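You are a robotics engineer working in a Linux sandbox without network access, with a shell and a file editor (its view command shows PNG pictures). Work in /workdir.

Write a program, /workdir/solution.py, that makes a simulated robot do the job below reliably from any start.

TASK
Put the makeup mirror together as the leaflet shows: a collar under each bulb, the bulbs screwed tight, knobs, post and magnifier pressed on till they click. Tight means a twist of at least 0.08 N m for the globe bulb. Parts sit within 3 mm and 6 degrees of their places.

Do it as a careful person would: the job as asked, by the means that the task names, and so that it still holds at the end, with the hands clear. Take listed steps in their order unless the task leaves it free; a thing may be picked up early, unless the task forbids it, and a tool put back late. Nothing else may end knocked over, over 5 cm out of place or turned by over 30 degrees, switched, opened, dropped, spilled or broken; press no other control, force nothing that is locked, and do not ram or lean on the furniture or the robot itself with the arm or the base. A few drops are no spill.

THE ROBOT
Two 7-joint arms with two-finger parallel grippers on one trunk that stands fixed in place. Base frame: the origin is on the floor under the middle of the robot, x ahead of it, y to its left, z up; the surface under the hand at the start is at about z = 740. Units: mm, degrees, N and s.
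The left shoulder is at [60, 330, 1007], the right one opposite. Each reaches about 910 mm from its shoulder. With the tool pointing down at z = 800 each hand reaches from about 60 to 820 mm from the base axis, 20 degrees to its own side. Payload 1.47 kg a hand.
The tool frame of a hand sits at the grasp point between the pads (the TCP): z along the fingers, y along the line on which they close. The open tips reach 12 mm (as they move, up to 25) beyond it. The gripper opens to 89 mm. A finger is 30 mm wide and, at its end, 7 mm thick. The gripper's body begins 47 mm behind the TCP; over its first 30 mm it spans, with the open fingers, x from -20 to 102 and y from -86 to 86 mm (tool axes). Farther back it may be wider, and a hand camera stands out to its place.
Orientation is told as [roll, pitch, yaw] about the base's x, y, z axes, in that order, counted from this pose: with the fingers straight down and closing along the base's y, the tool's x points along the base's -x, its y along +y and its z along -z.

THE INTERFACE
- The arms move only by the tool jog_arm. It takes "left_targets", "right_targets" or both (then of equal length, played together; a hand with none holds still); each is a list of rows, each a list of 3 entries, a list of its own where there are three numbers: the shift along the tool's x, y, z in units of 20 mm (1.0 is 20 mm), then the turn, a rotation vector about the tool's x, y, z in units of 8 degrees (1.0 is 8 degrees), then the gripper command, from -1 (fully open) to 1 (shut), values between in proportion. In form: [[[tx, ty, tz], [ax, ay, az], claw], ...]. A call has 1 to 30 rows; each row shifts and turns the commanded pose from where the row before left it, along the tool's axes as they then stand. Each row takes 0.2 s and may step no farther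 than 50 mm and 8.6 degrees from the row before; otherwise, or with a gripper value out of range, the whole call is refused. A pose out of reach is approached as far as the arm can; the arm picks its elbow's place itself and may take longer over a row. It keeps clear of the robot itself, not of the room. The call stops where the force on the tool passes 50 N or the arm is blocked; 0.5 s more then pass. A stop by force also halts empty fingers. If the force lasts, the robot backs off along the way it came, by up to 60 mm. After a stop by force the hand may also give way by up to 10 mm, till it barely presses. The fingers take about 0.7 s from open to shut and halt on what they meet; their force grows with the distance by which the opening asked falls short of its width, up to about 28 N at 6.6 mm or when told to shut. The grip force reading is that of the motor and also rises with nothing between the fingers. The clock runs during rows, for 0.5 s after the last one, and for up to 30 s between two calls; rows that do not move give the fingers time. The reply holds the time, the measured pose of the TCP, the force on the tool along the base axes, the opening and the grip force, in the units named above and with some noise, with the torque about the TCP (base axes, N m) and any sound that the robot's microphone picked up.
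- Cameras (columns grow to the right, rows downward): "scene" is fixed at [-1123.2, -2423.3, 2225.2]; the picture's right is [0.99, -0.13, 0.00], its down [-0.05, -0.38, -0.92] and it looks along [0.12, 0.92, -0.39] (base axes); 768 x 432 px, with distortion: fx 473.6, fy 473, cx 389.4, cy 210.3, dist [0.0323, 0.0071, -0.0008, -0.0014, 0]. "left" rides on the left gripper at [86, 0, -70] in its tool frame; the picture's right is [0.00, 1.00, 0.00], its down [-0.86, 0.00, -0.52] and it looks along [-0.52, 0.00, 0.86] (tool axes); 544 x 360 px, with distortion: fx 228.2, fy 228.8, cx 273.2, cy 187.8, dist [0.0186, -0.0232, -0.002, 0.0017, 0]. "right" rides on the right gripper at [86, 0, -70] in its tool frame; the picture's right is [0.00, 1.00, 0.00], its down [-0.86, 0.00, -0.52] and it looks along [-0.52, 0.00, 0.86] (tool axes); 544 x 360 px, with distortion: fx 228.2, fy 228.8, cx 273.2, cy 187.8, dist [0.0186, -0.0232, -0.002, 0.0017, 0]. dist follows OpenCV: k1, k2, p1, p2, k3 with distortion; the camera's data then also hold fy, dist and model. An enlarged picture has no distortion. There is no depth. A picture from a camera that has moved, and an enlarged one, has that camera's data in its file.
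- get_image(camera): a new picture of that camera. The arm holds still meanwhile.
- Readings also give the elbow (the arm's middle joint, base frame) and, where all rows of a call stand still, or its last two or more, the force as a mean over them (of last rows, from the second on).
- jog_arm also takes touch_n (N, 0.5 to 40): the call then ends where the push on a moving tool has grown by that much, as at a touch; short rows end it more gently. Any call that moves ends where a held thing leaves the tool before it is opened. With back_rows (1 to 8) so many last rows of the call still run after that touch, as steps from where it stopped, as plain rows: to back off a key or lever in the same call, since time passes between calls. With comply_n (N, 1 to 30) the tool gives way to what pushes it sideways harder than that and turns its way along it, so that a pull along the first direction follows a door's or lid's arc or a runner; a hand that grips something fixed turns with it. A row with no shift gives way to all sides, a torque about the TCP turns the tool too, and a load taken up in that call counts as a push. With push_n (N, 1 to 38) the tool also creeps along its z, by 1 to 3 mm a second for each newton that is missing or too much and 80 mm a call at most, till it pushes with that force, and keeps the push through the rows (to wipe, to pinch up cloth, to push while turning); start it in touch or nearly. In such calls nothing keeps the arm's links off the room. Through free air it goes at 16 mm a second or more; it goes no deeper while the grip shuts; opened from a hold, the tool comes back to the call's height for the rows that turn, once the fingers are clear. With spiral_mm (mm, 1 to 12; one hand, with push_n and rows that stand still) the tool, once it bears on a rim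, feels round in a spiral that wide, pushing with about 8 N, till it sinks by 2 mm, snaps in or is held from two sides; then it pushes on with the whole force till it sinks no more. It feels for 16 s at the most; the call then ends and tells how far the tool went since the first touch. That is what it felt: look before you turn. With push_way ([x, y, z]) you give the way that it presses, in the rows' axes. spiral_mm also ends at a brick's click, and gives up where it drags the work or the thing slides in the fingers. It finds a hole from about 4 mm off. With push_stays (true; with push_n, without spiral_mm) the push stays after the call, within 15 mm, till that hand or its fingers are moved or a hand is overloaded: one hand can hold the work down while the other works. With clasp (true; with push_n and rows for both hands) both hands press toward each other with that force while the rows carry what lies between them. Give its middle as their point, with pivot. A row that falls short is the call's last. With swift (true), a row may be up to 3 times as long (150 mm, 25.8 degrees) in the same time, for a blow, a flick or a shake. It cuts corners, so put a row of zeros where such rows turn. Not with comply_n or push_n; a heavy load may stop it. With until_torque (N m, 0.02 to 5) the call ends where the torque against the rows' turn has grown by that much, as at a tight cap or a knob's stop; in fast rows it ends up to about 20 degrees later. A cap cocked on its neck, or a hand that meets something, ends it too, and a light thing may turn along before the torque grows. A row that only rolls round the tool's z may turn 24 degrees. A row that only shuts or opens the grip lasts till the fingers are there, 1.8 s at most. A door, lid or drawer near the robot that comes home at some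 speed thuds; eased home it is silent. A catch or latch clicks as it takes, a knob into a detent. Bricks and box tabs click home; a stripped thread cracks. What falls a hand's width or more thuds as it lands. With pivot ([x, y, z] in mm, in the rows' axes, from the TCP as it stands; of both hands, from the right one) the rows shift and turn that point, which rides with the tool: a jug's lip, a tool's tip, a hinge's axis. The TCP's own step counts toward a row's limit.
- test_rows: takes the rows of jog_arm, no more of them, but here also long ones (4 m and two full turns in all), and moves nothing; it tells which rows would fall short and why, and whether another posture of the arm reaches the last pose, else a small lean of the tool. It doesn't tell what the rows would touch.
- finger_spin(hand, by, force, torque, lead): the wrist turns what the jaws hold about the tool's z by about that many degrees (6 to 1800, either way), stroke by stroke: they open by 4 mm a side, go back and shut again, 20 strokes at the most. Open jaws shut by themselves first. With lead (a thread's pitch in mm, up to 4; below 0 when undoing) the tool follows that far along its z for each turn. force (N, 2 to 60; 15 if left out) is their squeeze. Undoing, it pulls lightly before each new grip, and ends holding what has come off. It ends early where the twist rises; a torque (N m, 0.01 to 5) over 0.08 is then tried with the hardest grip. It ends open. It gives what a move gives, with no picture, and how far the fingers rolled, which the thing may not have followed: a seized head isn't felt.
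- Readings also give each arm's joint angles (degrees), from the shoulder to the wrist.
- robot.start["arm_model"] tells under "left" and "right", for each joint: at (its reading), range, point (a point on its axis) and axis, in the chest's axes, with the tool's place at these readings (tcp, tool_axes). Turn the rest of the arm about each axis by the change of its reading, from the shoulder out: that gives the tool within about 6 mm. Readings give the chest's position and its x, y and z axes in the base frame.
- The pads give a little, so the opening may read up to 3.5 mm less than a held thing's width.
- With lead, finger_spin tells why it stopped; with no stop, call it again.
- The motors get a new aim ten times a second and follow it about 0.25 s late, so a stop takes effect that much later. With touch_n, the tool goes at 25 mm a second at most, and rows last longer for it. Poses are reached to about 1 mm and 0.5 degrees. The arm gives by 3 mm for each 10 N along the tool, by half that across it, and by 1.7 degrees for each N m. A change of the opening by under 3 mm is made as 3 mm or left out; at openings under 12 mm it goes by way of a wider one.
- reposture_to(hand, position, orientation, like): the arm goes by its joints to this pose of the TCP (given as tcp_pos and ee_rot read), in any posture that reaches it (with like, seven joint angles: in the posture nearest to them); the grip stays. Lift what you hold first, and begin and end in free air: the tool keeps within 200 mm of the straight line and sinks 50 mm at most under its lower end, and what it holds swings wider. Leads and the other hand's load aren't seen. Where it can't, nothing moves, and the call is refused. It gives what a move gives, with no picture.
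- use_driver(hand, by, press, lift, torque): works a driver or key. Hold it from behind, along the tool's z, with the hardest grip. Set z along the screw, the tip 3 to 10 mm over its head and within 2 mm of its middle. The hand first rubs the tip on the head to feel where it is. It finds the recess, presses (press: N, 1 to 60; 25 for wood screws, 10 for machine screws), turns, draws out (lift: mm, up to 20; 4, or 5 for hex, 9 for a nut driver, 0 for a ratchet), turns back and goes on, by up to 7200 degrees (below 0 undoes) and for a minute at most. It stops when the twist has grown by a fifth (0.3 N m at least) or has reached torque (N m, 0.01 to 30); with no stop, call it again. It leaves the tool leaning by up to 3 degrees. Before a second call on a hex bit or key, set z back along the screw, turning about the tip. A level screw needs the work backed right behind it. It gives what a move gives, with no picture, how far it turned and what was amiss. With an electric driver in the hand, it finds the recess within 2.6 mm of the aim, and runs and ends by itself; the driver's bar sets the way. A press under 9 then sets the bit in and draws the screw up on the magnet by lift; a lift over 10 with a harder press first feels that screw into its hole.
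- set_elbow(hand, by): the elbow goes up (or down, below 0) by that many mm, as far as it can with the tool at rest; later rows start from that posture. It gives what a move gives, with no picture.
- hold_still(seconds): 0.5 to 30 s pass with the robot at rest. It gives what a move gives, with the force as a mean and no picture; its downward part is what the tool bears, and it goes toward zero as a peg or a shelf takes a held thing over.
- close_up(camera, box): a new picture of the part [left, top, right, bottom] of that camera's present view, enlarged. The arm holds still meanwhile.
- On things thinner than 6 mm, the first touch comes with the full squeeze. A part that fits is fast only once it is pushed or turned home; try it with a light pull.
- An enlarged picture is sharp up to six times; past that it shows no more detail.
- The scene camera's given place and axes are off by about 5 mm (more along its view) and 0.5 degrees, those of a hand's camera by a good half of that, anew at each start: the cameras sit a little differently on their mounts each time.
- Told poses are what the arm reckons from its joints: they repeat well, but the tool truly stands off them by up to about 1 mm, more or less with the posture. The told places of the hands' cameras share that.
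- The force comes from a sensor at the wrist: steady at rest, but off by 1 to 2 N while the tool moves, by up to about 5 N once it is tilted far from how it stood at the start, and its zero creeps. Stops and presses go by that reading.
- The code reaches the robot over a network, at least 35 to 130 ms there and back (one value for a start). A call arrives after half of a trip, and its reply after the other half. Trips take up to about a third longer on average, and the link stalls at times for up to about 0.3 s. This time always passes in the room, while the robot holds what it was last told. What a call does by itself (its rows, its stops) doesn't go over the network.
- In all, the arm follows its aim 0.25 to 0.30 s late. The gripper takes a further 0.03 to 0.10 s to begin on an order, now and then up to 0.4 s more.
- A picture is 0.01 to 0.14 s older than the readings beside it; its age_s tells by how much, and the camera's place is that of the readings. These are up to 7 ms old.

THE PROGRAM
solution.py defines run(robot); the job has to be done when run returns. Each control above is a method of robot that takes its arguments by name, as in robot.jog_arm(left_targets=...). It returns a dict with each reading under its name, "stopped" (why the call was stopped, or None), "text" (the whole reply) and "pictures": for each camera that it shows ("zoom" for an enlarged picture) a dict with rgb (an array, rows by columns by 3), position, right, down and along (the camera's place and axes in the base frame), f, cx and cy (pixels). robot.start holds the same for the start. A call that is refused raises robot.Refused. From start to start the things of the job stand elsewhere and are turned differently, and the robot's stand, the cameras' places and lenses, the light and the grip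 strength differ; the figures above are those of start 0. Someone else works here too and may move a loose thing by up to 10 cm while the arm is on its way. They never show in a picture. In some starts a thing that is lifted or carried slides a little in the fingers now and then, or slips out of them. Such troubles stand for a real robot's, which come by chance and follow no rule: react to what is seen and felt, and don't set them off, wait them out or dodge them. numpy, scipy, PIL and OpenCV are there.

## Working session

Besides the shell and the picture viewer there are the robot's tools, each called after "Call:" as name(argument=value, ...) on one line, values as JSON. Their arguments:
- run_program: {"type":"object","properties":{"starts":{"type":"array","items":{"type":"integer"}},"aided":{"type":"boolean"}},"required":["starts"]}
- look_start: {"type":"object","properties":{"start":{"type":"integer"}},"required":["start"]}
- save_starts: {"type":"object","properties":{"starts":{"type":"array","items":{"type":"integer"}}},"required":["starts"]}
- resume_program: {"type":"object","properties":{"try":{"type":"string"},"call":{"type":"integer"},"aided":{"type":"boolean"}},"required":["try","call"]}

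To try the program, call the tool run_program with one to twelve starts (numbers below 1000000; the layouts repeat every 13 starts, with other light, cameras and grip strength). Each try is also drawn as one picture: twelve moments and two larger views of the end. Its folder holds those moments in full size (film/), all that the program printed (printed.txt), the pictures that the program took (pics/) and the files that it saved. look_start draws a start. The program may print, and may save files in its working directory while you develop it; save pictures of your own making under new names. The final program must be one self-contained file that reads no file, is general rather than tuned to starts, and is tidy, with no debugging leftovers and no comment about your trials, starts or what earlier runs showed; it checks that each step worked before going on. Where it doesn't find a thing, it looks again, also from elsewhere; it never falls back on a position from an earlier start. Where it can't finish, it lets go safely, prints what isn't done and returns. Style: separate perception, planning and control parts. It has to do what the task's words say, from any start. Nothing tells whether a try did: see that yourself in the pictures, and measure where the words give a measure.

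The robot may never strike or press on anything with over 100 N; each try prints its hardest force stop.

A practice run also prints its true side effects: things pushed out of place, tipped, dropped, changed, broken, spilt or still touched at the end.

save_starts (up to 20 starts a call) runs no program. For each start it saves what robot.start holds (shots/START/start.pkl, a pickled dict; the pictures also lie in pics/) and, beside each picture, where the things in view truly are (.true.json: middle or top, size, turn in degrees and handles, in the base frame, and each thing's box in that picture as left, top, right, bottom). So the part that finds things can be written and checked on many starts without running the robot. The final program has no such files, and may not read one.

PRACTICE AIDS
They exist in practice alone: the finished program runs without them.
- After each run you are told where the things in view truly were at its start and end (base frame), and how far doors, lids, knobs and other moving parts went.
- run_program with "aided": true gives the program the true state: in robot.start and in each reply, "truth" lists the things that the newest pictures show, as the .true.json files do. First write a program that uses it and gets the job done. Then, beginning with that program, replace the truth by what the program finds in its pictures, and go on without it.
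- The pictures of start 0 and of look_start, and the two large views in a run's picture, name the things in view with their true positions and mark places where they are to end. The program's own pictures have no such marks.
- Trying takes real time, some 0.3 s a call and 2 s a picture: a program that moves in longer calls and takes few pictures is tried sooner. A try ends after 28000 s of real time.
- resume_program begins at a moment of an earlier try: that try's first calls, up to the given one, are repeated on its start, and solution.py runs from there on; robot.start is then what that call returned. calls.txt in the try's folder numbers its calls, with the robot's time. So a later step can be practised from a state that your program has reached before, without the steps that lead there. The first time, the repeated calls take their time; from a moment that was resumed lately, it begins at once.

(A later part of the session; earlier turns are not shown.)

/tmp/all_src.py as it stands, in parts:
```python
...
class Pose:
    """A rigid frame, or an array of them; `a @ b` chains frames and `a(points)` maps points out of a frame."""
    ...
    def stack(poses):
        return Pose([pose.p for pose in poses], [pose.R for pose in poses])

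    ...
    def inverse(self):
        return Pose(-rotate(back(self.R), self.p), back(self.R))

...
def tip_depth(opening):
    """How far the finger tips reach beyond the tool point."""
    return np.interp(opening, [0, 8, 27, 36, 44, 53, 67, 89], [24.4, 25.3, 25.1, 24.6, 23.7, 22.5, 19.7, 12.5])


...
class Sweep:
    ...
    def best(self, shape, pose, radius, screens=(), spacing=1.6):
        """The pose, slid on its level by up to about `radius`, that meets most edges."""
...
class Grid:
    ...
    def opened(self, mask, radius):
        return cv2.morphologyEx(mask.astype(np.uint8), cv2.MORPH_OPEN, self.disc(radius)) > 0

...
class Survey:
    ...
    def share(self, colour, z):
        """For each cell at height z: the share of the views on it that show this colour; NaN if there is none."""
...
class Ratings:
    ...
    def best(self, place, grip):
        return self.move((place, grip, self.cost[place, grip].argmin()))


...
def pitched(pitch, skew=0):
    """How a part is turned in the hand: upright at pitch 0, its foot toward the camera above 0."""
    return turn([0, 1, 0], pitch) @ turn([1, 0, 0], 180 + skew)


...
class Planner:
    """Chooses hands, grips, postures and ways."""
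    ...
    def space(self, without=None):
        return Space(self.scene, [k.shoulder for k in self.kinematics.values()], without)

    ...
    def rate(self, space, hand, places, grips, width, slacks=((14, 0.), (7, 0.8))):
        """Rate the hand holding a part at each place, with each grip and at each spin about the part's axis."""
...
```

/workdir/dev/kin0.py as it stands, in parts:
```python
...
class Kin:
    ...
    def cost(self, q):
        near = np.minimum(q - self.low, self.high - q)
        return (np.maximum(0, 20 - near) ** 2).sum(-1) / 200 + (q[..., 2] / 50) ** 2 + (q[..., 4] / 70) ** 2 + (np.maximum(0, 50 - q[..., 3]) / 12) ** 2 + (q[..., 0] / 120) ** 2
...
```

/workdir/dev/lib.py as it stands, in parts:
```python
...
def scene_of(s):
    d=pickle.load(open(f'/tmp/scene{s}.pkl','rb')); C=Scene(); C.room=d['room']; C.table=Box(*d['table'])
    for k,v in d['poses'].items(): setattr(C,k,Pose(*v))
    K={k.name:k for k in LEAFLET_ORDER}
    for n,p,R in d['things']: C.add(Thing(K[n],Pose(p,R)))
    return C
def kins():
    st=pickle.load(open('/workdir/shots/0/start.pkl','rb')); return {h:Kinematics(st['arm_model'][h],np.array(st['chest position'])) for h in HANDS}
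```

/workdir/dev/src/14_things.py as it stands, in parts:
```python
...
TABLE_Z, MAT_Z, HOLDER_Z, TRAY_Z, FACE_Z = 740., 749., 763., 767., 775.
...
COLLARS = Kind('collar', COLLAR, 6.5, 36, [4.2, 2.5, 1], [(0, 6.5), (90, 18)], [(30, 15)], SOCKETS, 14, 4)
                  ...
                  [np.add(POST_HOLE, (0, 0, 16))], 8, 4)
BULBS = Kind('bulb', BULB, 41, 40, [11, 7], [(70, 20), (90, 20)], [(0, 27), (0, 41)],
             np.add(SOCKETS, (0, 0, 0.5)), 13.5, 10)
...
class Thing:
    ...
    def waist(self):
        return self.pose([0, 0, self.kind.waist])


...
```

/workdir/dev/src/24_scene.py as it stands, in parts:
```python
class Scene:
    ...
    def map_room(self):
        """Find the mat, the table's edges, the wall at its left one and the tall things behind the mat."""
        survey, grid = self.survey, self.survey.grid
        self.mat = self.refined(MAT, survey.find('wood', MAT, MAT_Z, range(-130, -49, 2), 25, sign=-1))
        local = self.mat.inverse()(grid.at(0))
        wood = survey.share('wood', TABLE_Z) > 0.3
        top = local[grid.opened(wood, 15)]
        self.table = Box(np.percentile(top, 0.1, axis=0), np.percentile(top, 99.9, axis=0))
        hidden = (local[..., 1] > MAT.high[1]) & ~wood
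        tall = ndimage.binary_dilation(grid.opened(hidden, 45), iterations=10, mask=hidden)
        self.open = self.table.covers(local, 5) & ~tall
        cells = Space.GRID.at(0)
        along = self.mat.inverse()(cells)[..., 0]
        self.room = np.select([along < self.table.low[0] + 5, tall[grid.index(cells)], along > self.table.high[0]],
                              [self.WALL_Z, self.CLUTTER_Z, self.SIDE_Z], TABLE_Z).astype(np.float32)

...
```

View /tmp/z.png

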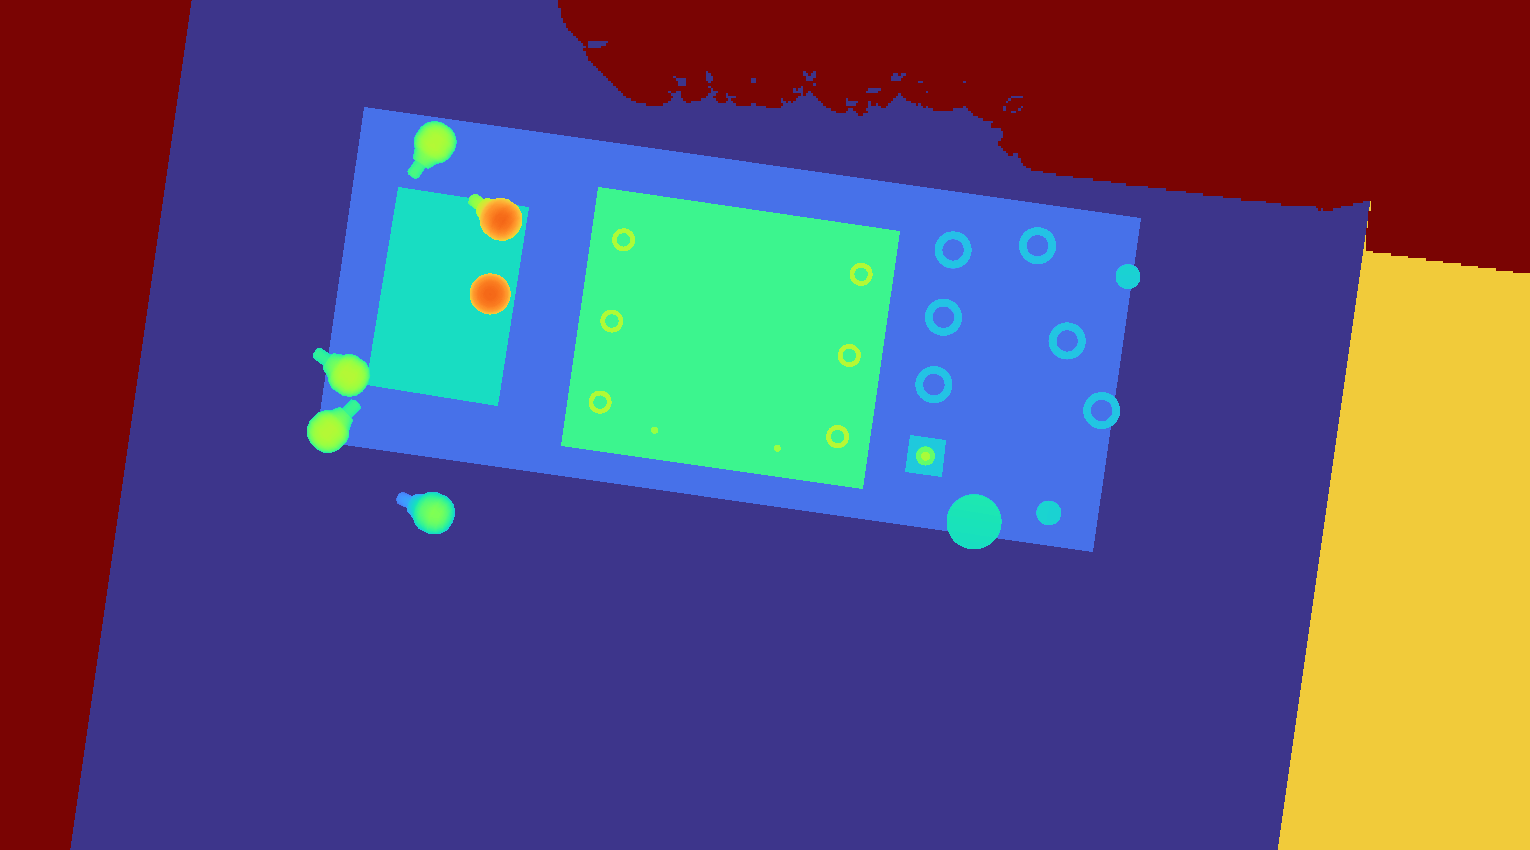

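```bash
cd /workdir; python3 - <<'E'
s=open('/workdir/dev/src/24_scene.py').read()
s=s.replace('''        wood = survey.share('wood', TABLE_Z) > 0.3
        top = local[grid.opened(wood, 15)]
''','''        wood = grid.opened(survey.share('wood', TABLE_Z) > 0.3, 12)
        top = local[wood]
''')
open('/workdir/dev/src/24_scene.py','w').write(s)
s=open('/workdir/dev/src/14_things.py').read()
s=s.replace("[11, 7], [(70","[11, 7, 4], [(70")
open('/workdir/dev/src/14_things.py','w').write(s)
E
cat > /tmp/t8.py <<'E'
exec(open('/workdir/dev/lib.py').read())
os.chdir('/tmp')
C=scene_of(36); P=Planner(C,kins()); th=[t for t in C.things if t.kind is COLLARS and t.waist[0]>785 and t.waist[1]>-90][0]
print(C.mirror.inverse()(th.waist),C.mat.inverse()(th.waist),C.mirror.R[:2,0])
sp=P.space(without=th); k=COLLARS
SPINS=np.arange(0,360,5)
G=[];lab=[]
for pitch in range(-40,41,5):
  for skew in (0,-5,5,-10,10):
    for depth in (4.2,2.5,1,-.5,-2):
      for aside in (0,-5,5,-9,9,-12,12):
        G.append(Pose([aside,0,tip_depth(36)-depth],pitched(pitch,skew))@Pose([0,0,-6.5])); lab.append((pitch,skew,depth,aside))
R=P.rate(sp,'right',[th.pose],Pose.stack(G),36); c=R.cost[0].min(-1)
for sk in (0,5,10):
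  for i in [i for i in np.argsort(c) if abs(lab[i][1])==sk][:6]: print(lab[i],SPINS[R.cost[0,i].argmin()],c[i],R.best(0,i).joints)
E
python3 /tmp/t8.py
```

```text
[203.    99.87 -19.54] [203.51  92.4    4.7 ] [ 0.11 -0.99]
(-20, 0, -2, -5) 20 0.3675787860193146 [17.1  56.8   3.33 59.79 -2.42 43.12  0.  ]
(-20, 0, -2, -9) 20 0.4186957394827167 [17.14 57.9   3.37 57.57 -2.48 44.23  0.  ]
(-20, 0, -0.5, -9) 20 0.4271365242751707 [17.15 58.18  3.37 57.31 -2.49 44.22  0.  ]
(20, 0, -2, 5) 180 0.45956442718381063 [  18.36   58.27    4.43   56.65  -13.71   46.65 -152.  ]
(-20, 0, -2, -12) 20 0.4834023657197819 [17.18 58.77  3.42 55.82 -2.53 45.11  0.  ]
(-20, 0, -0.5, -12) 20 0.49565216564566783 [17.19 59.06  3.42 55.54 -2.54 45.11  0.  ]
(-20, 5, -2, -9) 30 0.5052483450922491 [16.31 57.32  5.62 59.01 -7.08 43.01 -8.  ]
(20, -5, -2, 9) 220 0.5298322715529967 [ 21.77  57.41  -5.65  58.76  11.32  43.57 152.  ]
(-20, -5, -2, -9) 5 0.5606276582162982 [17.38 57.15  2.76 59.19 -2.54 42.76 16.  ]
(20, 5, -2, 9) 175 0.5742781969633768 [  20.55   57.39   -1.4    58.57   -3.31   43.53 -152.  ]
(-20, 5, -2, -12) 20 0.6004411261719522 [23.56 58.88 -6.15 55.9   0.97 45.02  0.  ]
(-20, -5, -2, -12) 5 0.6012296856849938 [17.25 57.95  2.98 57.58 -2.75 43.57 16.  ]
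(40, -10, -2, -9) 0 inf [0. 0. 0. 0. 0. 0. 0.]
(40, -10, -2, 9) 0 inf [0. 0. 0. 0. 0. 0. 0.]
(40, -10, -2, -12) 0 inf [0. 0. 0. 0. 0. 0. 0.]
(40, -10, -2, 12) 0 inf [0. 0. 0. 0. 0. 0. 0.]
(40, 10, 4.2, 0) 0 inf [0. 0. 0. 0. 0. 0. 0.]
(40, 10, 4.2, -5) 0 inf [0. 0. 0. 0. 0. 0. 0.]
```

```bash
cd /workdir; ls -la . dev dev/src; wc -l dev/src/*; cat dev/src/00_head.py dev/src/01_dbg.py dev/src/10_shapes.py dev/src/12_hand.py
```

```text
.:
total 40
drwxr-xr-x  7 agent agent  4096 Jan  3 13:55 .
drwxr-xr-x 22 root  root   4096 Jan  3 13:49 ..
drwxr-xr-x  3 agent agent  4096 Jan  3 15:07 dev
drwxr-xr-x  2 agent agent  4096 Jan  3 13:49 pics
drwxr-xr-x 35 agent agent  4096 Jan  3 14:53 runs
drwxr-xr-x 15 agent agent  4096 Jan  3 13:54 shots
-rw-r--r--  1 agent agent 10643 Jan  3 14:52 solution.py
drwxr-xr-x  3 agent agent  4096 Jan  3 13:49 start0

dev:
total 40
drwxr-xr-x 3 agent agent 4096 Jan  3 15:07 .
drwxr-xr-x 7 agent agent 4096 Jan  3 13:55 ..
-rw-r--r-- 1 agent agent 3160 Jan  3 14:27 base.py
-rw-r--r-- 1 agent agent 3469 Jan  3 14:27 exp1.py
-rw-r--r-- 1 agent agent 3751 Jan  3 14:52 exp2.py
-rw-r--r-- 1 agent agent 3732 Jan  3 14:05 kin0.py
-rw-r--r-- 1 agent agent 3747 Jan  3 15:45 lib.py
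-rw-r--r-- 1 agent agent  689 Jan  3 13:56 mont.py
-rw-r--r-- 1 agent agent 4093 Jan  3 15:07 mounts.pkl
drwxr-xr-x 2 agent agent 4096 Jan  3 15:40 src

dev/src:
total 88
drwxr-xr-x 2 agent agent  4096 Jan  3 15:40 .
drwxr-xr-x 3 agent agent  4096 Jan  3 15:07 ..
-rw-r--r-- 1 agent agent  3142 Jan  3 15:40 00_head.py
-rw-r--r-- 1 agent agent   331 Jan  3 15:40 01_dbg.py
-rw-r--r-- 1 agent agent  6711 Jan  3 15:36 10_shapes.py
-rw-r--r-- 1 agent agent  1520 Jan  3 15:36 12_hand.py
-rw-r--r-- 1 agent agent  3731 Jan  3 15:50 14_things.py
-rw-r--r-- 1 agent agent 10894 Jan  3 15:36 20_view.py
-rw-r--r-- 1 agent agent  7226 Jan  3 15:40 22_survey.py
-rw-r--r-- 1 agent agent  9128 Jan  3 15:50 24_scene.py
-rw-r--r-- 1 agent agent  3800 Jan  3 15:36 30_kinematics.py
-rw-r--r-- 1 agent agent  2514 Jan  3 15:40 32_space.py
-rw-r--r-- 1 agent agent 15083 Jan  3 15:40 34_planner.py
  106 dev/src/00_head.py
    6 dev/src/01_dbg.py
  139 dev/src/10_shapes.py
   31 dev/src/12_hand.py
   80 dev/src/14_things.py
  216 dev/src/20_view.py
  138 dev/src/22_survey.py
  174 dev/src/24_scene.py
   65 dev/src/30_kinematics.py
   49 dev/src/32_space.py
  293 dev/src/34_planner.py
 1297 total
"""Put the makeup mirror together: collars, knobs, post, magnifier, bulbs.

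The file has four parts: the geometry of the things and of the hand, the
perception, the planning, and the control that carries the plans out.
Lengths are in mm, angles in degrees, forces in N, torques in N m.
"""
import math
from dataclasses import dataclass, replace
from functools import cached_property, lru_cache
from itertools import permutations

import cv2
import numpy as np
from scipy import ndimage
from scipy.spatial.transform import Rotation

UP = np.array([0., 0., 1.])
TOOL_DOWN = np.diag([-1., 1., -1.])
HANDS = ('left', 'right')


def unit(v):
    v = np.asarray(v, float)
    return v / np.maximum(np.linalg.norm(v, axis=-1, keepdims=True), 1e-12)


def turn(axis, degrees):
    return Rotation.from_rotvec(unit(axis) * math.radians(degrees)).as_matrix()


def angle(a, b):
    return math.degrees(math.acos(np.clip(unit(a) @ unit(b), -1, 1)))


def swing(a, b):
    """The smallest rotation that takes direction a to direction b."""
    axis = np.cross(a, b)
    return turn(axis if np.linalg.norm(axis) > 1e-9 else np.cross(a, [0.6, 0.8, 0.]), angle(a, b))


def about(axis, radians):
    """Rotation matrices about the base axis with this index, one for each angle."""
    i, j = (axis + 1) % 3, (axis + 2) % 3
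    R = np.zeros(np.shape(radians) + (3, 3))
    R[..., axis, axis] = 1
    R[..., i, i] = R[..., j, j] = np.cos(radians)
    R[..., j, i] = np.sin(radians)
    R[..., i, j] = -R[..., j, i]
    return R


def rotate(R, v):
    return (R @ np.asarray(v, float)[..., None])[..., 0]


def back(R):
    return np.swapaxes(R, -1, -2)


class Pose:
    """A rigid frame, or an array of them; `a @ b` chains frames and `a(points)` maps points out of a frame."""

    def __init__(self, p=(0, 0, 0), R=None):
        self.p = np.array(p, float)
        self.R = np.eye(3) if R is None else np.array(R, float)

    @staticmethod
    def along(p, axis):
        return Pose(p, swing(UP, axis))

    @staticmethod
    def stack(poses):
        return Pose([pose.p for pose in poses], [pose.R for pose in poses])

    @staticmethod
    def spins(degrees):
        return Pose(np.zeros((len(degrees), 3)), about(2, np.radians(degrees)))

    @property
    def axis(self):
        return self.R[..., 2]

    def __getitem__(self, index):
        return Pose(self.p[index], self.R[index])

    def __call__(self, points):
        return np.asarray(points, float) @ back(self.R) + (self.p if self.p.ndim == 1 else self.p[..., None, :])

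    def __matmul__(self, other):
        return Pose(rotate(self.R, other.p) + self.p, self.R @ other.R)

    def inverse(self):
        return Pose(-rotate(back(self.R), self.p), back(self.R))

    def shifted(self, by):
        return Pose(self.p + by, self.R)

    def turned(self, R, centre):
        return Pose(centre + R @ (self.p - centre), R @ self.R)

    def gap(self, other):
        """The distance and the angle to another frame."""
        cosine = ((self.R * other.R).sum((-1, -2)) - 1) / 2
        return np.linalg.norm(self.p - other.p, axis=-1), np.degrees(np.arccos(np.clip(cosine, -1, 1)))


import time, pickle, os  # DBG
np.set_printoptions(precision=2, suppress=True, linewidth=200)  # DBG
_T0 = time.time()  # DBG
QUIET = False  # DBG
def note(*a):  # DBG
    if not QUIET: open('log.txt', 'a').write('[%4.0f] ' % (time.time() - _T0) + ' '.join('%.2f' % x if isinstance(x, float) else str(x) for x in a) + '\n')  # DBG
# ------------------------------------------------------------------ geometry

class Turned:
    """A solid of revolution about z, given by its section (radius, height), counter-clockwise."""
    CELL = 0.1

    def __init__(self, section, smooth=()):
        self.section = np.array(section, float)
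        self.radius = self.section[:, 0].max()
        self.low, self.high = self.section[:, 1].min(), self.section[:, 1].max()
        self.run = np.roll(self.section, -1, 0) - self.section
        self.normals = unit(self.run[:, ::-1] * [1, -1])
        self.smooth = smooth
        corners = np.round((self.section - [0, self.low]) / self.CELL).astype(np.int32)
        solid = cv2.fillPoly(np.zeros(corners.max(0)[::-1] + 2, np.uint8), [corners], 1)
        solid = np.hstack([solid[:, :0:-1], solid])
        self.solid = ndimage.binary_erosion(solid, iterations=2)[:, solid.shape[1] // 2:]

    def contains(self, points):
        row = np.round((points[..., 2] - self.low) / self.CELL).astype(int)
        col = np.round(np.hypot(points[..., 0], points[..., 1]) / self.CELL).astype(int)
        return self.solid[np.clip(row, 0, len(self.solid) - 1), np.minimum(col, self.solid.shape[1] - 1)]

    def hides(self, points, eye):
        """Whether the solid stands between each of the points and the eye."""
        rays = unit(eye - points)
        centre = np.array([0, 0, (self.low + self.high) / 2])
        size = math.hypot(self.radius, (self.high - self.low) / 2)
        middle = ((centre - points) * rays).sum(1)
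        steps = np.maximum(middle[:, None] + np.linspace(-size, size, int(3 * size)), 0)
        return self.contains(points[:, None] + steps[..., None] * rays[:, None]).any(1)

    def contour(self, eye, spacing):
        """Points and tangents of the rims and limbs that an eye sees."""
        reach, bearing = math.hypot(eye[0], eye[1]), math.atan2(eye[1], eye[0])
        points, tangents = [], []
        for i, (r, h) in enumerate(self.section):
            if r > 0:
                a = bearing + np.linspace(0, 2 * np.pi, max(12, int(2 * np.pi * r / spacing)), endpoint=False)
                front = [nr * (reach * np.cos(a - bearing) - r) + nh * (eye[2] - h) > 0
                         for nr, nh in self.normals[[i - 1, i]]]
                a = a[front[0] ^ front[1] if i in self.smooth else front[0] | front[1]]
                points.append(np.c_[r * np.cos(a), r * np.sin(a), np.full(len(a), h)])
                tangents.append(np.c_[-np.sin(a), np.cos(a), np.zeros(len(a))])
            (nr, nh), (dr, dh) = self.normals[i], self.run[i]
            if nr > 0.05 and abs(r - nh * (eye[2] - h) / nr) < reach:
                count = max(1, round(math.hypot(dr, dh) / spacing))
                share = (np.arange(count) + 0.5) / count
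                for side in (1, -1):
                    a = bearing + side * math.acos((r - nh * (eye[2] - h) / nr) / reach)
                    line = np.array([dr * math.cos(a), dr * math.sin(a), dh])
                    points.append([r * math.cos(a), r * math.sin(a), h] + share[:, None] * line)
                    tangents.append(np.tile(unit(line), (count, 1)))
        points, tangents = np.vstack(points), np.vstack(tangents)
        seen = ~self.hides(points, eye)
        return points[seen], tangents[seen]

    def skin(self, spacing):
        """Points spread over the surface."""
        points = []
        for corner, run in zip(self.section, self.run):
            for r, h in corner + np.arange(0, 1, spacing / np.linalg.norm(run))[:, None] * run:
                a = np.linspace(0, 2 * np.pi, int(2 * np.pi * r / spacing) + 1, endpoint=False)
                points.append(np.c_[r * np.cos(a), r * np.sin(a), np.full(len(a), h)])
        return np.vstack(points)


class Wires:
    """Straight edges, each given by its two ends."""

    def __init__(self, segments):
        self.segments = np.array(segments, float)

    def contour(self, eye, spacing):
        points, tangents = [], []
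        for a, b in self.segments:
            count = max(2, int(min(np.linalg.norm(b - a), 60) / spacing))
            points.append(a + (b - a) * ((np.arange(count) + 0.5) / count)[:, None])
            tangents.append(np.tile(unit(b - a), (count, 1)))
        return np.vstack(points), np.vstack(tangents)


class Box:
    """A block between two corners."""

    def __init__(self, a, b):
        self.low, self.high = np.minimum(a, b).astype(float), np.maximum(a, b).astype(float)

    @staticmethod
    def slab(length, width, depth):
        """A block that hangs below the origin."""
        return Box([-length / 2, -width / 2, -depth], [length / 2, width / 2, 0])

    def contour(self, eye, spacing):
        """The edges of the faces that an eye sees."""
        ends, facing = np.array([self.low, self.high]), np.array([eye < self.low, eye > self.high])
        edges = []
        for i, j in (1, 2), (0, 2), (0, 1):
            for a, b in np.ndindex(2, 2):
                edge = ends.copy()
                edge[:, i], edge[:, j] = ends[a, i], ends[b, j]
                if facing[a, i] or facing[b, j]:
                    edges.append(edge)
        return Wires(edges).contour(eye, spacing)

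    def covers(self, points, margin=0.):
        return ((points[..., :2] >= self.low[:2] - margin) & (points[..., :2] <= self.high[:2] + margin)).all(-1)

    def hides(self, points, eye):
        rays = points - eye
        rays = np.where(np.abs(rays) < 1e-9, 1e-9, rays)
        a, b = (self.low - eye) / rays, (self.high - eye) / rays
        enter, leave = np.minimum(a, b).max(-1), np.maximum(a, b).min(-1)
        return (enter < leave) & (enter < 0.99)

    def skin(self, spacing, faces=1):
        """Points spread over the surface, or with faces=2 along the edges."""
        ticks = [np.linspace(a, b, math.ceil((b - a) / spacing) + 1) for a, b in zip(self.low, self.high)]
        points = np.stack(np.meshgrid(*ticks), -1).reshape(-1, 3)
        return points[((points == self.low) | (points == self.high)).sum(1) >= faces]


class Group:
    """Shapes that stand at fixed offsets from one another."""

    def __init__(self, members):
        self.members = [(shape, np.array(offset, float)) for shape, offset in members]

    def contour(self, eye, spacing):
        found = [(shape.contour(eye - offset, spacing), offset) for shape, offset in self.members]
        return np.vstack([c[0] + offset for c, offset in found]), np.vstack([c[1] for c, _ in found])


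def ring(radius, height=0., sides=36):
    a = np.linspace(0, 2 * np.pi, sides + 1)
    corners = np.c_[radius * np.cos(a), radius * np.sin(a), np.full(sides + 1, height)]
    return Wires(np.stack([corners[:-1], corners[1:]], 1))


OPEN = 89.
HAND_BODY = [Box([-22, -52, -80], [26, 52, -46]), Box([-38, -52, -155], [38, 52, -80]),
             Box([-56, -19, -122], [-30, 19, -78]), Box([-40, -40, -215], [40, 40, -155]),
             Box([38, -12, -132], [95, 12, -92]), Box([78, -15, -96], [108, 15, -64])]


def tip_depth(opening):
    """How far the finger tips reach beyond the tool point."""
    return np.interp(opening, [0, 8, 27, 36, 44, 53, 67, 89], [24.4, 25.3, 25.1, 24.6, 23.7, 22.5, 19.7, 12.5])


def finger_boxes(opening):
    """Boxes (tool axes) that cover the tips, the fingers and their links, in pairs."""
    half, tip = opening / 2, tip_depth(opening)
    right = [([-16.5, half - 0.5, tip - 43], [16.5, half + 8, tip + 0.5]),
             ([-16.5, half, tip - 60], [16.5, half + 14, tip - 8]),
             ([-19, half - 4, tip - 100], [19, half + 30, tip - 38])]
    return [Box(*np.array(corners) * [1, side, 1]) for corners in right for side in (1, -1)]


@lru_cache(maxsize=None)
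def hand_points(opening):
    """Points that outline the hand: the corners of the tips, the fingers, and the rest."""
    boxes = finger_boxes(opening)
    knuckles = Box([-19, -opening / 2 - 50, -85], [19, opening / 2 + 50, tip_depth(opening) - 62])
    corners = np.vstack([box.skin(100) for box in boxes[:2]])
    fingers = np.vstack([box.skin(4.5, faces=2) for box in boxes[:4]])
    rest = np.vstack([box.skin(17) for box in boxes[4:] + [knuckles] + HAND_BODY])
    return corners, fingers[fingers[:, 2] > tip_depth(opening) - 42], rest
```

```bash
cd /workdir; cat dev/src/14_things.py dev/src/20_view.py
```

```text
FINGER_EDGES = Wires([np.array(edge) * [1, side, 1] for side in (1, -1) for edge in (
    [(-10.7, 44.45, 10.9), (13.3, 44.45, 10.9)], [(-14.2, 44.45, 6.9), (-14.2, 44.45, -13.1)],
    [(16.3, 47.45, 9.8), (16.3, 50.45, 9.8)], [(16.3, 51.45, 7.8), (16.3, 51.45, -4.2)])])

COLLAR = Turned([(12.7, 0), (17.2, 0), (18, 0.8), (18, 12.2), (17.2, 13), (12.7, 13), (11.2, 11.5), (11.2, 1.5)])
KNOB = Turned([(0, 0), (11.9, 0), (11.9, 15.1), (11.1, 15.9), (0, 15.9)])
POST = Turned([(0, 0), (5, 0), (6, 1), (6, 10), (9, 10), (9, 26), (4, 26), (4, 33), (3, 34), (0, 34)])
MAGNIFIER = Turned([(0, 0), (16, 0), (16, 9.8), (26, 9.8), (27, 10.8), (27, 19), (26, 20), (24.2, 20), (0, 20)],
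                   smooth=(2, 3, 4, 5, 6))
BULB = Turned([(0, 0), (3.5, 0), (6, 2), (6, 15), (9.2, 16), (13.1, 24.8), (17.2, 28.8), (20, 35), (20, 46.6),
               (17, 53.7), (12, 58.4), (5.5, 60.8), (0, 61.3)], smooth=(1, 2, 4, 5, 6, 7, 8, 9, 10, 11))
SOCKET = Turned([(7.2, 1), (8.2, 0), (11, 0), (11, 13), (10, 14), (8.6, 14), (7.2, 12.6)], smooth=(0, 1))
SHAFT = Turned([(0, 0), (3, 0), (3, 9.1), (2.1, 10), (0, 10)])

TABLE_Z, MAT_Z, HOLDER_Z, TRAY_Z, FACE_Z = 740., 749., 763., 767., 775.
MAT, TRAY, HOLDER = Box.slab(784, 336, 9), Box.slab(200, 132, 18), Box.slab(36, 36, 14)
FRAME, GLASS = Box.slab(304, 260, 26), Box([-88, -62, -1], [88, 118, 0])
SOCKETS = [(x, y, 0) for x in (-120, 120) for y in (-82, 0, 82)]
SHAFTS = [(-62, -102, 0), (62, -102, 0)]
POST_HOLE = (0, -96, 0)
FITTINGS = [(SOCKET, at) for at in SOCKETS] + [(SHAFT, at) for at in SHAFTS]
HOLE = ring(7)


@dataclass(eq=False)
class Kind:
    """One sort of part. Its shape stands on the origin, the way it sits in the finished mirror."""
    name: str
    shape: Turned
    waist: float    # the height at which it is gripped
    width: float    # its width there
    depths: list    # how far beyond the waist the finger tips may reach, the firmest grip first
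    rests: list     # how it rests on a flat top: (tilt, height of the waist)
    perches: list   # the same for the other ways in which it may be found
    seats: list     # its places in the mirror's frame
    meets: float    # how far above its place it first meets the mirror
    holds: float    # how far above its place it may be let go


COLLARS = Kind('collar', COLLAR, 6.5, 36, [4.2, 2.5, 1], [(0, 6.5), (90, 18)], [(30, 15)], SOCKETS, 14, 4)
KNOBS = Kind('knob', KNOB, 8, 24, [5.7, 4, 2, 0], [(0, 8), (90, 12)], [(25, 12)], SHAFTS, 10, 4)
POSTS = Kind('post', POST, 18, 18, [5.7, 4, 2, 0], [(0, 18), (90, 9)], [(0, 22)],
             [np.add(POST_HOLE, (0, 0, -10))], 10, 5)
MAGNIFIERS = Kind('magnifier', MAGNIFIER, 15, 54, [9, 6, 3], [(0, 15)], [(25, 19)],
                  [np.add(POST_HOLE, (0, 0, 16))], 8, 4)
BULBS = Kind('bulb', BULB, 41, 40, [11, 7, 4], [(70, 20), (90, 20)], [(0, 27), (0, 41)],
             np.add(SOCKETS, (0, 0, 0.5)), 13.5, 10)
LEAFLET_ORDER = [COLLARS, KNOBS, POSTS, MAGNIFIERS, BULBS]


@dataclass(eq=False)
class Thing:
    kind: Kind
    pose: Pose

    @property
    def waist(self):
        return self.pose([0, 0, self.kind.waist])


@dataclass(eq=False)
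class Seat:
    """One place in the mirror, the part that stands in it, and whether that part is fast."""
    kind: Kind
    at: np.ndarray
    below: 'Seat' = None    # the seat that has to be finished first
    thing: Thing = None
    done: bool = False


def resting(kind, waist, axis):
    """The pose of a part from the place of its waist and the direction of its axis."""
    return Pose.along(waist - kind.waist * unit(axis), axis)


def leaning(tilt, heading):
    """The direction that leans from the vertical by `tilt` toward `heading`."""
    return turn(UP, heading) @ turn([0, 1, 0], tilt) @ UP


# ---------------------------------------------------------------- perception

class View:
    """A picture together with the place of the camera and of the hand that took it."""

    def __init__(self, picture, told_mount, mount, opening, hand=None):
        self.hand = hand
        self.tool = camera_pose(picture) @ told_mount.inverse()
        self.camera = self.tool @ mount
        self.opening = opening
        self.rgb = picture['rgb']
        self.height, self.width = self.rgb.shape[:2]
        self.focal = np.array([picture['f'], picture.get('fy', picture['f'])])
        self.centre = np.array([picture['cx'], picture['cy']])
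        self.dist = np.array(picture.get('dist', np.zeros(5)), float)
        self.tone = cv2.GaussianBlur(np.log(self.rgb.astype(np.float32) + 30), (0, 0), 1.1)
        self.slopes = [cv2.Sobel(self.tone, -1, dx, 1 - dx, scale=1 / 8) for dx in (1, 0)]

    def project(self, points):
        local = (np.asarray(points, float) - self.camera.p) @ self.camera.R
        flat = local[..., :2] / np.maximum(local[..., 2:], 1e-3)
        if self.dist.any():
            k1, k2, p1, p2, k3 = self.dist
            x, y = flat[..., 0], flat[..., 1]
            r2 = np.minimum(x * x + y * y, 2.5)
            gain = 1 + r2 * (k1 + r2 * (k2 + r2 * k3))
            flat = np.stack([x * gain + 2 * p1 * x * y + p2 * (r2 + 2 * x * x),
                             y * gain + 2 * p2 * x * y + p1 * (r2 + 2 * y * y)], -1)
        return flat * self.focal + self.centre

    def on_level(self, pixel, z):
        """The point at height z that a pixel shows."""
        flat = cv2.undistortPoints(np.reshape((pixel - self.centre) / self.focal, (1, 1, 2)), np.eye(3), self.dist)
        ray = self.camera.R @ [*flat.ravel(), 1]
        return self.camera.p + ray * (z - self.camera.p[2]) / min(ray[2], -1e-3)

    def scale(self, points):
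        """Pixels per mm at these points."""
        return self.focal[0] / np.maximum((points - self.camera.p) @ self.camera.axis, 1)

    def inside(self, pixels, margin=2):
        return ((pixels > margin) & (pixels < [self.width - 1 - margin, self.height - 1 - margin])).all(-1)

    def behind_fingers(self, points):
        to_tool = self.tool.inverse()
        points, eye = to_tool(points), to_tool(self.camera.p)
        return np.any([box.hides(points, eye) for box in finger_boxes(self.opening)], 0)

    def sees(self, points):
        return self.inside(self.project(points)) & ~self.behind_fingers(points)

    @cached_property
    def unmasked(self):
        """The pixels that look past the fingers."""
        flat = (np.stack(np.indices((self.width, self.height)), -1).swapaxes(0, 1) - self.centre) / self.focal
        hidden = self.behind_fingers(self.camera(np.dstack([flat, np.ones(flat.shape[:2])]) * 300))
        free = ~ndimage.binary_dilation(hidden, iterations=4)
        free[[0, -1]], free[:, [0, -1]] = False, False
        return free.astype(np.float32)

    def open_at(self, pixels):
        return sample(self.unmasked, pixels) > 0.99

    def edge_strength(self, pixels, normals):
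        """How fast the colour changes across the normals, with edges that run another way played down."""
        du, dv = (sample(s, pixels) for s in self.slopes)
        across = ((du * normals[..., :1] + dv * normals[..., 1:]) ** 2).sum(-1)
        total = (du * du + dv * dv).sum(-1) + 1e-9
        return np.sqrt(across) * (across / total) ** 2


def camera_pose(picture):
    axes = np.array([picture['right'], picture['down'], picture['along']]).T
    return Pose(picture['position'], Rotation.from_matrix(axes).as_matrix())


def sample(image, pixels):
    """The values of an image at an array of pixels."""
    flat = np.clip(pixels, -10, 1e4).astype(np.float32).reshape(-1, 2)
    rows = np.resize(flat, (len(flat) // 256 + 1, 256, 2))
    values = cv2.remap(image, rows, None, cv2.INTER_LINEAR, borderMode=cv2.BORDER_REPLICATE)
    return values.reshape(-1, *image.shape[2:])[:len(flat)].reshape(pixels.shape[:-1] + image.shape[2:])


def saturate(strength):
    """Edge strength as a figure from 0 (grain) to 1 (a clear edge)."""
    return strength ** 2 / (strength ** 2 + 0.02 ** 2)


class Outline:
    """The contour of a shape at a pose, as far as one view shows it."""

    def __init__(self, view, shape, pose, spacing=0.8, screens=()):
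        local, tangents = shape.contour(pose.inverse()(view.camera.p), spacing)
        points, tangents = pose(local), tangents @ pose.R.T
        keep = view.inside(view.project(points))
        if shape is not FINGER_EDGES:
            keep &= ~view.behind_fingers(points)
        for other, place in screens:
            into = place.inverse()
            keep[keep] = ~other.hides(into(points[keep]), into(view.camera.p))
        self.view, self.points, self.share = view, points[keep], keep.mean() if len(keep) else 0
        self.pixels = view.project(self.points)
        self.normals = unit(view.project(self.points + 0.1 * tangents[keep]) - self.pixels)[:, ::-1] * [1, -1]

    def match(self, width):
        """For each point: how far along its normal the nearest edge lies (mm), how sure and how exact that is."""
        scale = self.view.scale(self.points)
        reach = int(2.5 * width * scale.mean()) + 2
        steps = np.arange(-reach, reach + 1.)
        strength = self.view.edge_strength(self.pixels[:, None] + steps[:, None] * self.normals[:, None],
                                           self.normals[:, None])
        before, here, after = strength[:, :-2], strength[:, 1:-1], strength[:, 2:]
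        peak = (here >= before) & (here > after)
        fraction = np.clip(0.5 * (after - before) / np.maximum(2 * here - before - after, 1e-9), -1, 1)
        offsets = (steps[1:-1] + fraction) / scale[:, None]
        spread = np.maximum(width, 0.6 / scale)
        weights = peak * saturate(here) * np.exp(-0.5 * (offsets / spread[:, None]) ** 2)
        best = np.arange(len(weights)), weights.argmax(1)
        return offsets[best], weights[best], spread

    def jacobian(self, pivot):
        """How a shift and a turn about the pivot move each point along its normal (mm)."""
        across = self.normals @ self.view.camera.R[:, :2].T
        rays = self.points - self.view.camera.p
        rays /= (rays @ self.view.camera.axis)[:, None]
        gradient = across - (across * rays).sum(1, keepdims=True) * self.view.camera.axis
        return np.hstack([gradient, np.cross(self.points - pivot, gradient)])


@dataclass
class Fit:
    pose: Pose
    score: float        # the mean agreement of the contour with the edges, from 0 to 1
    share: float = 1.   # the part of the contour that is in sight
    points: int = 1

    @property
    def evidence(self):
        """Agreement beyond chance, summed, so that a fit gains by each edge that it explains."""
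        return (self.score - 0.18) * self.points


def fit_contour(views, shape, pose, shift, tilt, widths=(1., .6, .35, .2, .2), screens=(), spacing=0.8, spin=1e-3):
    """Move a shape till its contour lies on the edges of the views.

    `shift` (mm along the base axes), `tilt` and `spin` (degrees) tell how far the given pose is trusted.
    """
    prior = np.diag(1 / np.r_[np.broadcast_to(shift, 3), np.radians([tilt, tilt, spin])] ** 2)
    prior[3:, 3:] = pose.R @ prior[3:, 3:] @ pose.R.T
    moved = np.zeros(6)
    for width in widths:
        outlines = [Outline(v, shape, pose, spacing, screens) for v in views]
        outlines = [o for o in outlines if len(o.points) > 5]
        if not outlines:
            return Fit(pose, 0, 0)
        offsets, weights, spread = np.hstack([o.match(width) for o in outlines])
        rows = np.vstack([o.jacobian(pose.p) for o in outlines])
        step, trust = np.zeros(6), weights
        for _ in range(3):
            weighted = rows * (trust / (4 * spread ** 2))[:, None]
            step = np.linalg.solve(weighted.T @ rows + prior, weighted.T @ offsets - prior @ moved)
            trust = weights / (1 + ((offsets - rows @ step) / (0.6 * spread)) ** 2)
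        moved += step
        pose = Pose(pose.p + step[:3], Rotation.from_rotvec(step[3:]).as_matrix() @ pose.R)
    return Fit(pose, weights.mean(), max(o.share for o in outlines), len(weights))


class Sweep:
    """Slides contours over a picture to find where they lie on its edges."""
    WAYS = 12

    def __init__(self, view, near):
        self.view = view
        self.shrink = min(1., 1.6 / view.scale(near))
        tone = cv2.resize(view.tone, None, fx=self.shrink, fy=self.shrink, interpolation=cv2.INTER_AREA)
        du, dv = (cv2.Sobel(tone, -1, dx, 1 - dx, scale=1 / 8) for dx in (1, 0))
        total = (du * du + dv * dv).sum(-1) + 1e-9
        self.maps = []
        for a in np.arange(self.WAYS) * np.pi / self.WAYS:
            across = ((du * np.cos(a) + dv * np.sin(a)) ** 2).sum(-1)
            edges = saturate(0.5 * np.sqrt(across) * (across / total) ** 3).astype(np.float32)
            self.maps.append(cv2.GaussianBlur(edges, (0, 0), 0.8))

    def best(self, shape, pose, radius, screens=(), spacing=1.6):
        """The pose, slid on its level by up to about `radius`, that meets most edges."""
        outline = Outline(self.view, shape, pose, spacing, screens)
        if len(outline.points) < 8:
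            return Fit(pose, 0, 0)
        reach = int(radius * self.view.scale(pose.p) * self.shrink) + 1
        spots = np.round((outline.pixels + 0.5) * self.shrink - 0.5).astype(int)
        ways = np.round(np.arctan2(*outline.normals.T[::-1]) / np.pi * self.WAYS).astype(int) % self.WAYS
        total = np.zeros((2 * reach + 1, 2 * reach + 1), np.float32)
        for (u, v), way in zip(spots, ways):
            patch = self.maps[way][max(v - reach, 0):v + reach + 1, max(u - reach, 0):u + reach + 1]
            top, left = max(reach - v, 0), max(reach - u, 0)
            total[top:top + patch.shape[0], left:left + patch.shape[1]] += patch
        row, col = np.unravel_index(total.argmax(), total.shape)
        middle = outline.points.mean(0)
        pixel = self.view.project(middle) + np.array([col - reach, row - reach]) / self.shrink
        pose = pose.shifted(self.view.on_level(pixel, middle[2]) - middle)
        return Fit(pose, total.max() / len(spots), outline.share, len(spots))


def locate(shape, guesses, views, radius, shift, tilt, spin=1e-3, screens=()):
    """The best fit of a shape that lies within `radius` of one of the guessed poses.

    The first view picks among the guesses; all views then refine the best few.
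    """
    sweep = Sweep(views[0], guesses[0].p)
    swept = sorted((sweep.best(shape, guess, radius, screens) for guess in guesses), key=lambda fit: -fit.evidence)
    fits = [fit_contour(views, shape, fit.pose, shift, tilt, (2, 1.4, 1, .6, .4, .3), screens, 1.2, spin)
            for fit in swept[:6]]
    return max(fits, key=lambda fit: fit.evidence)
```

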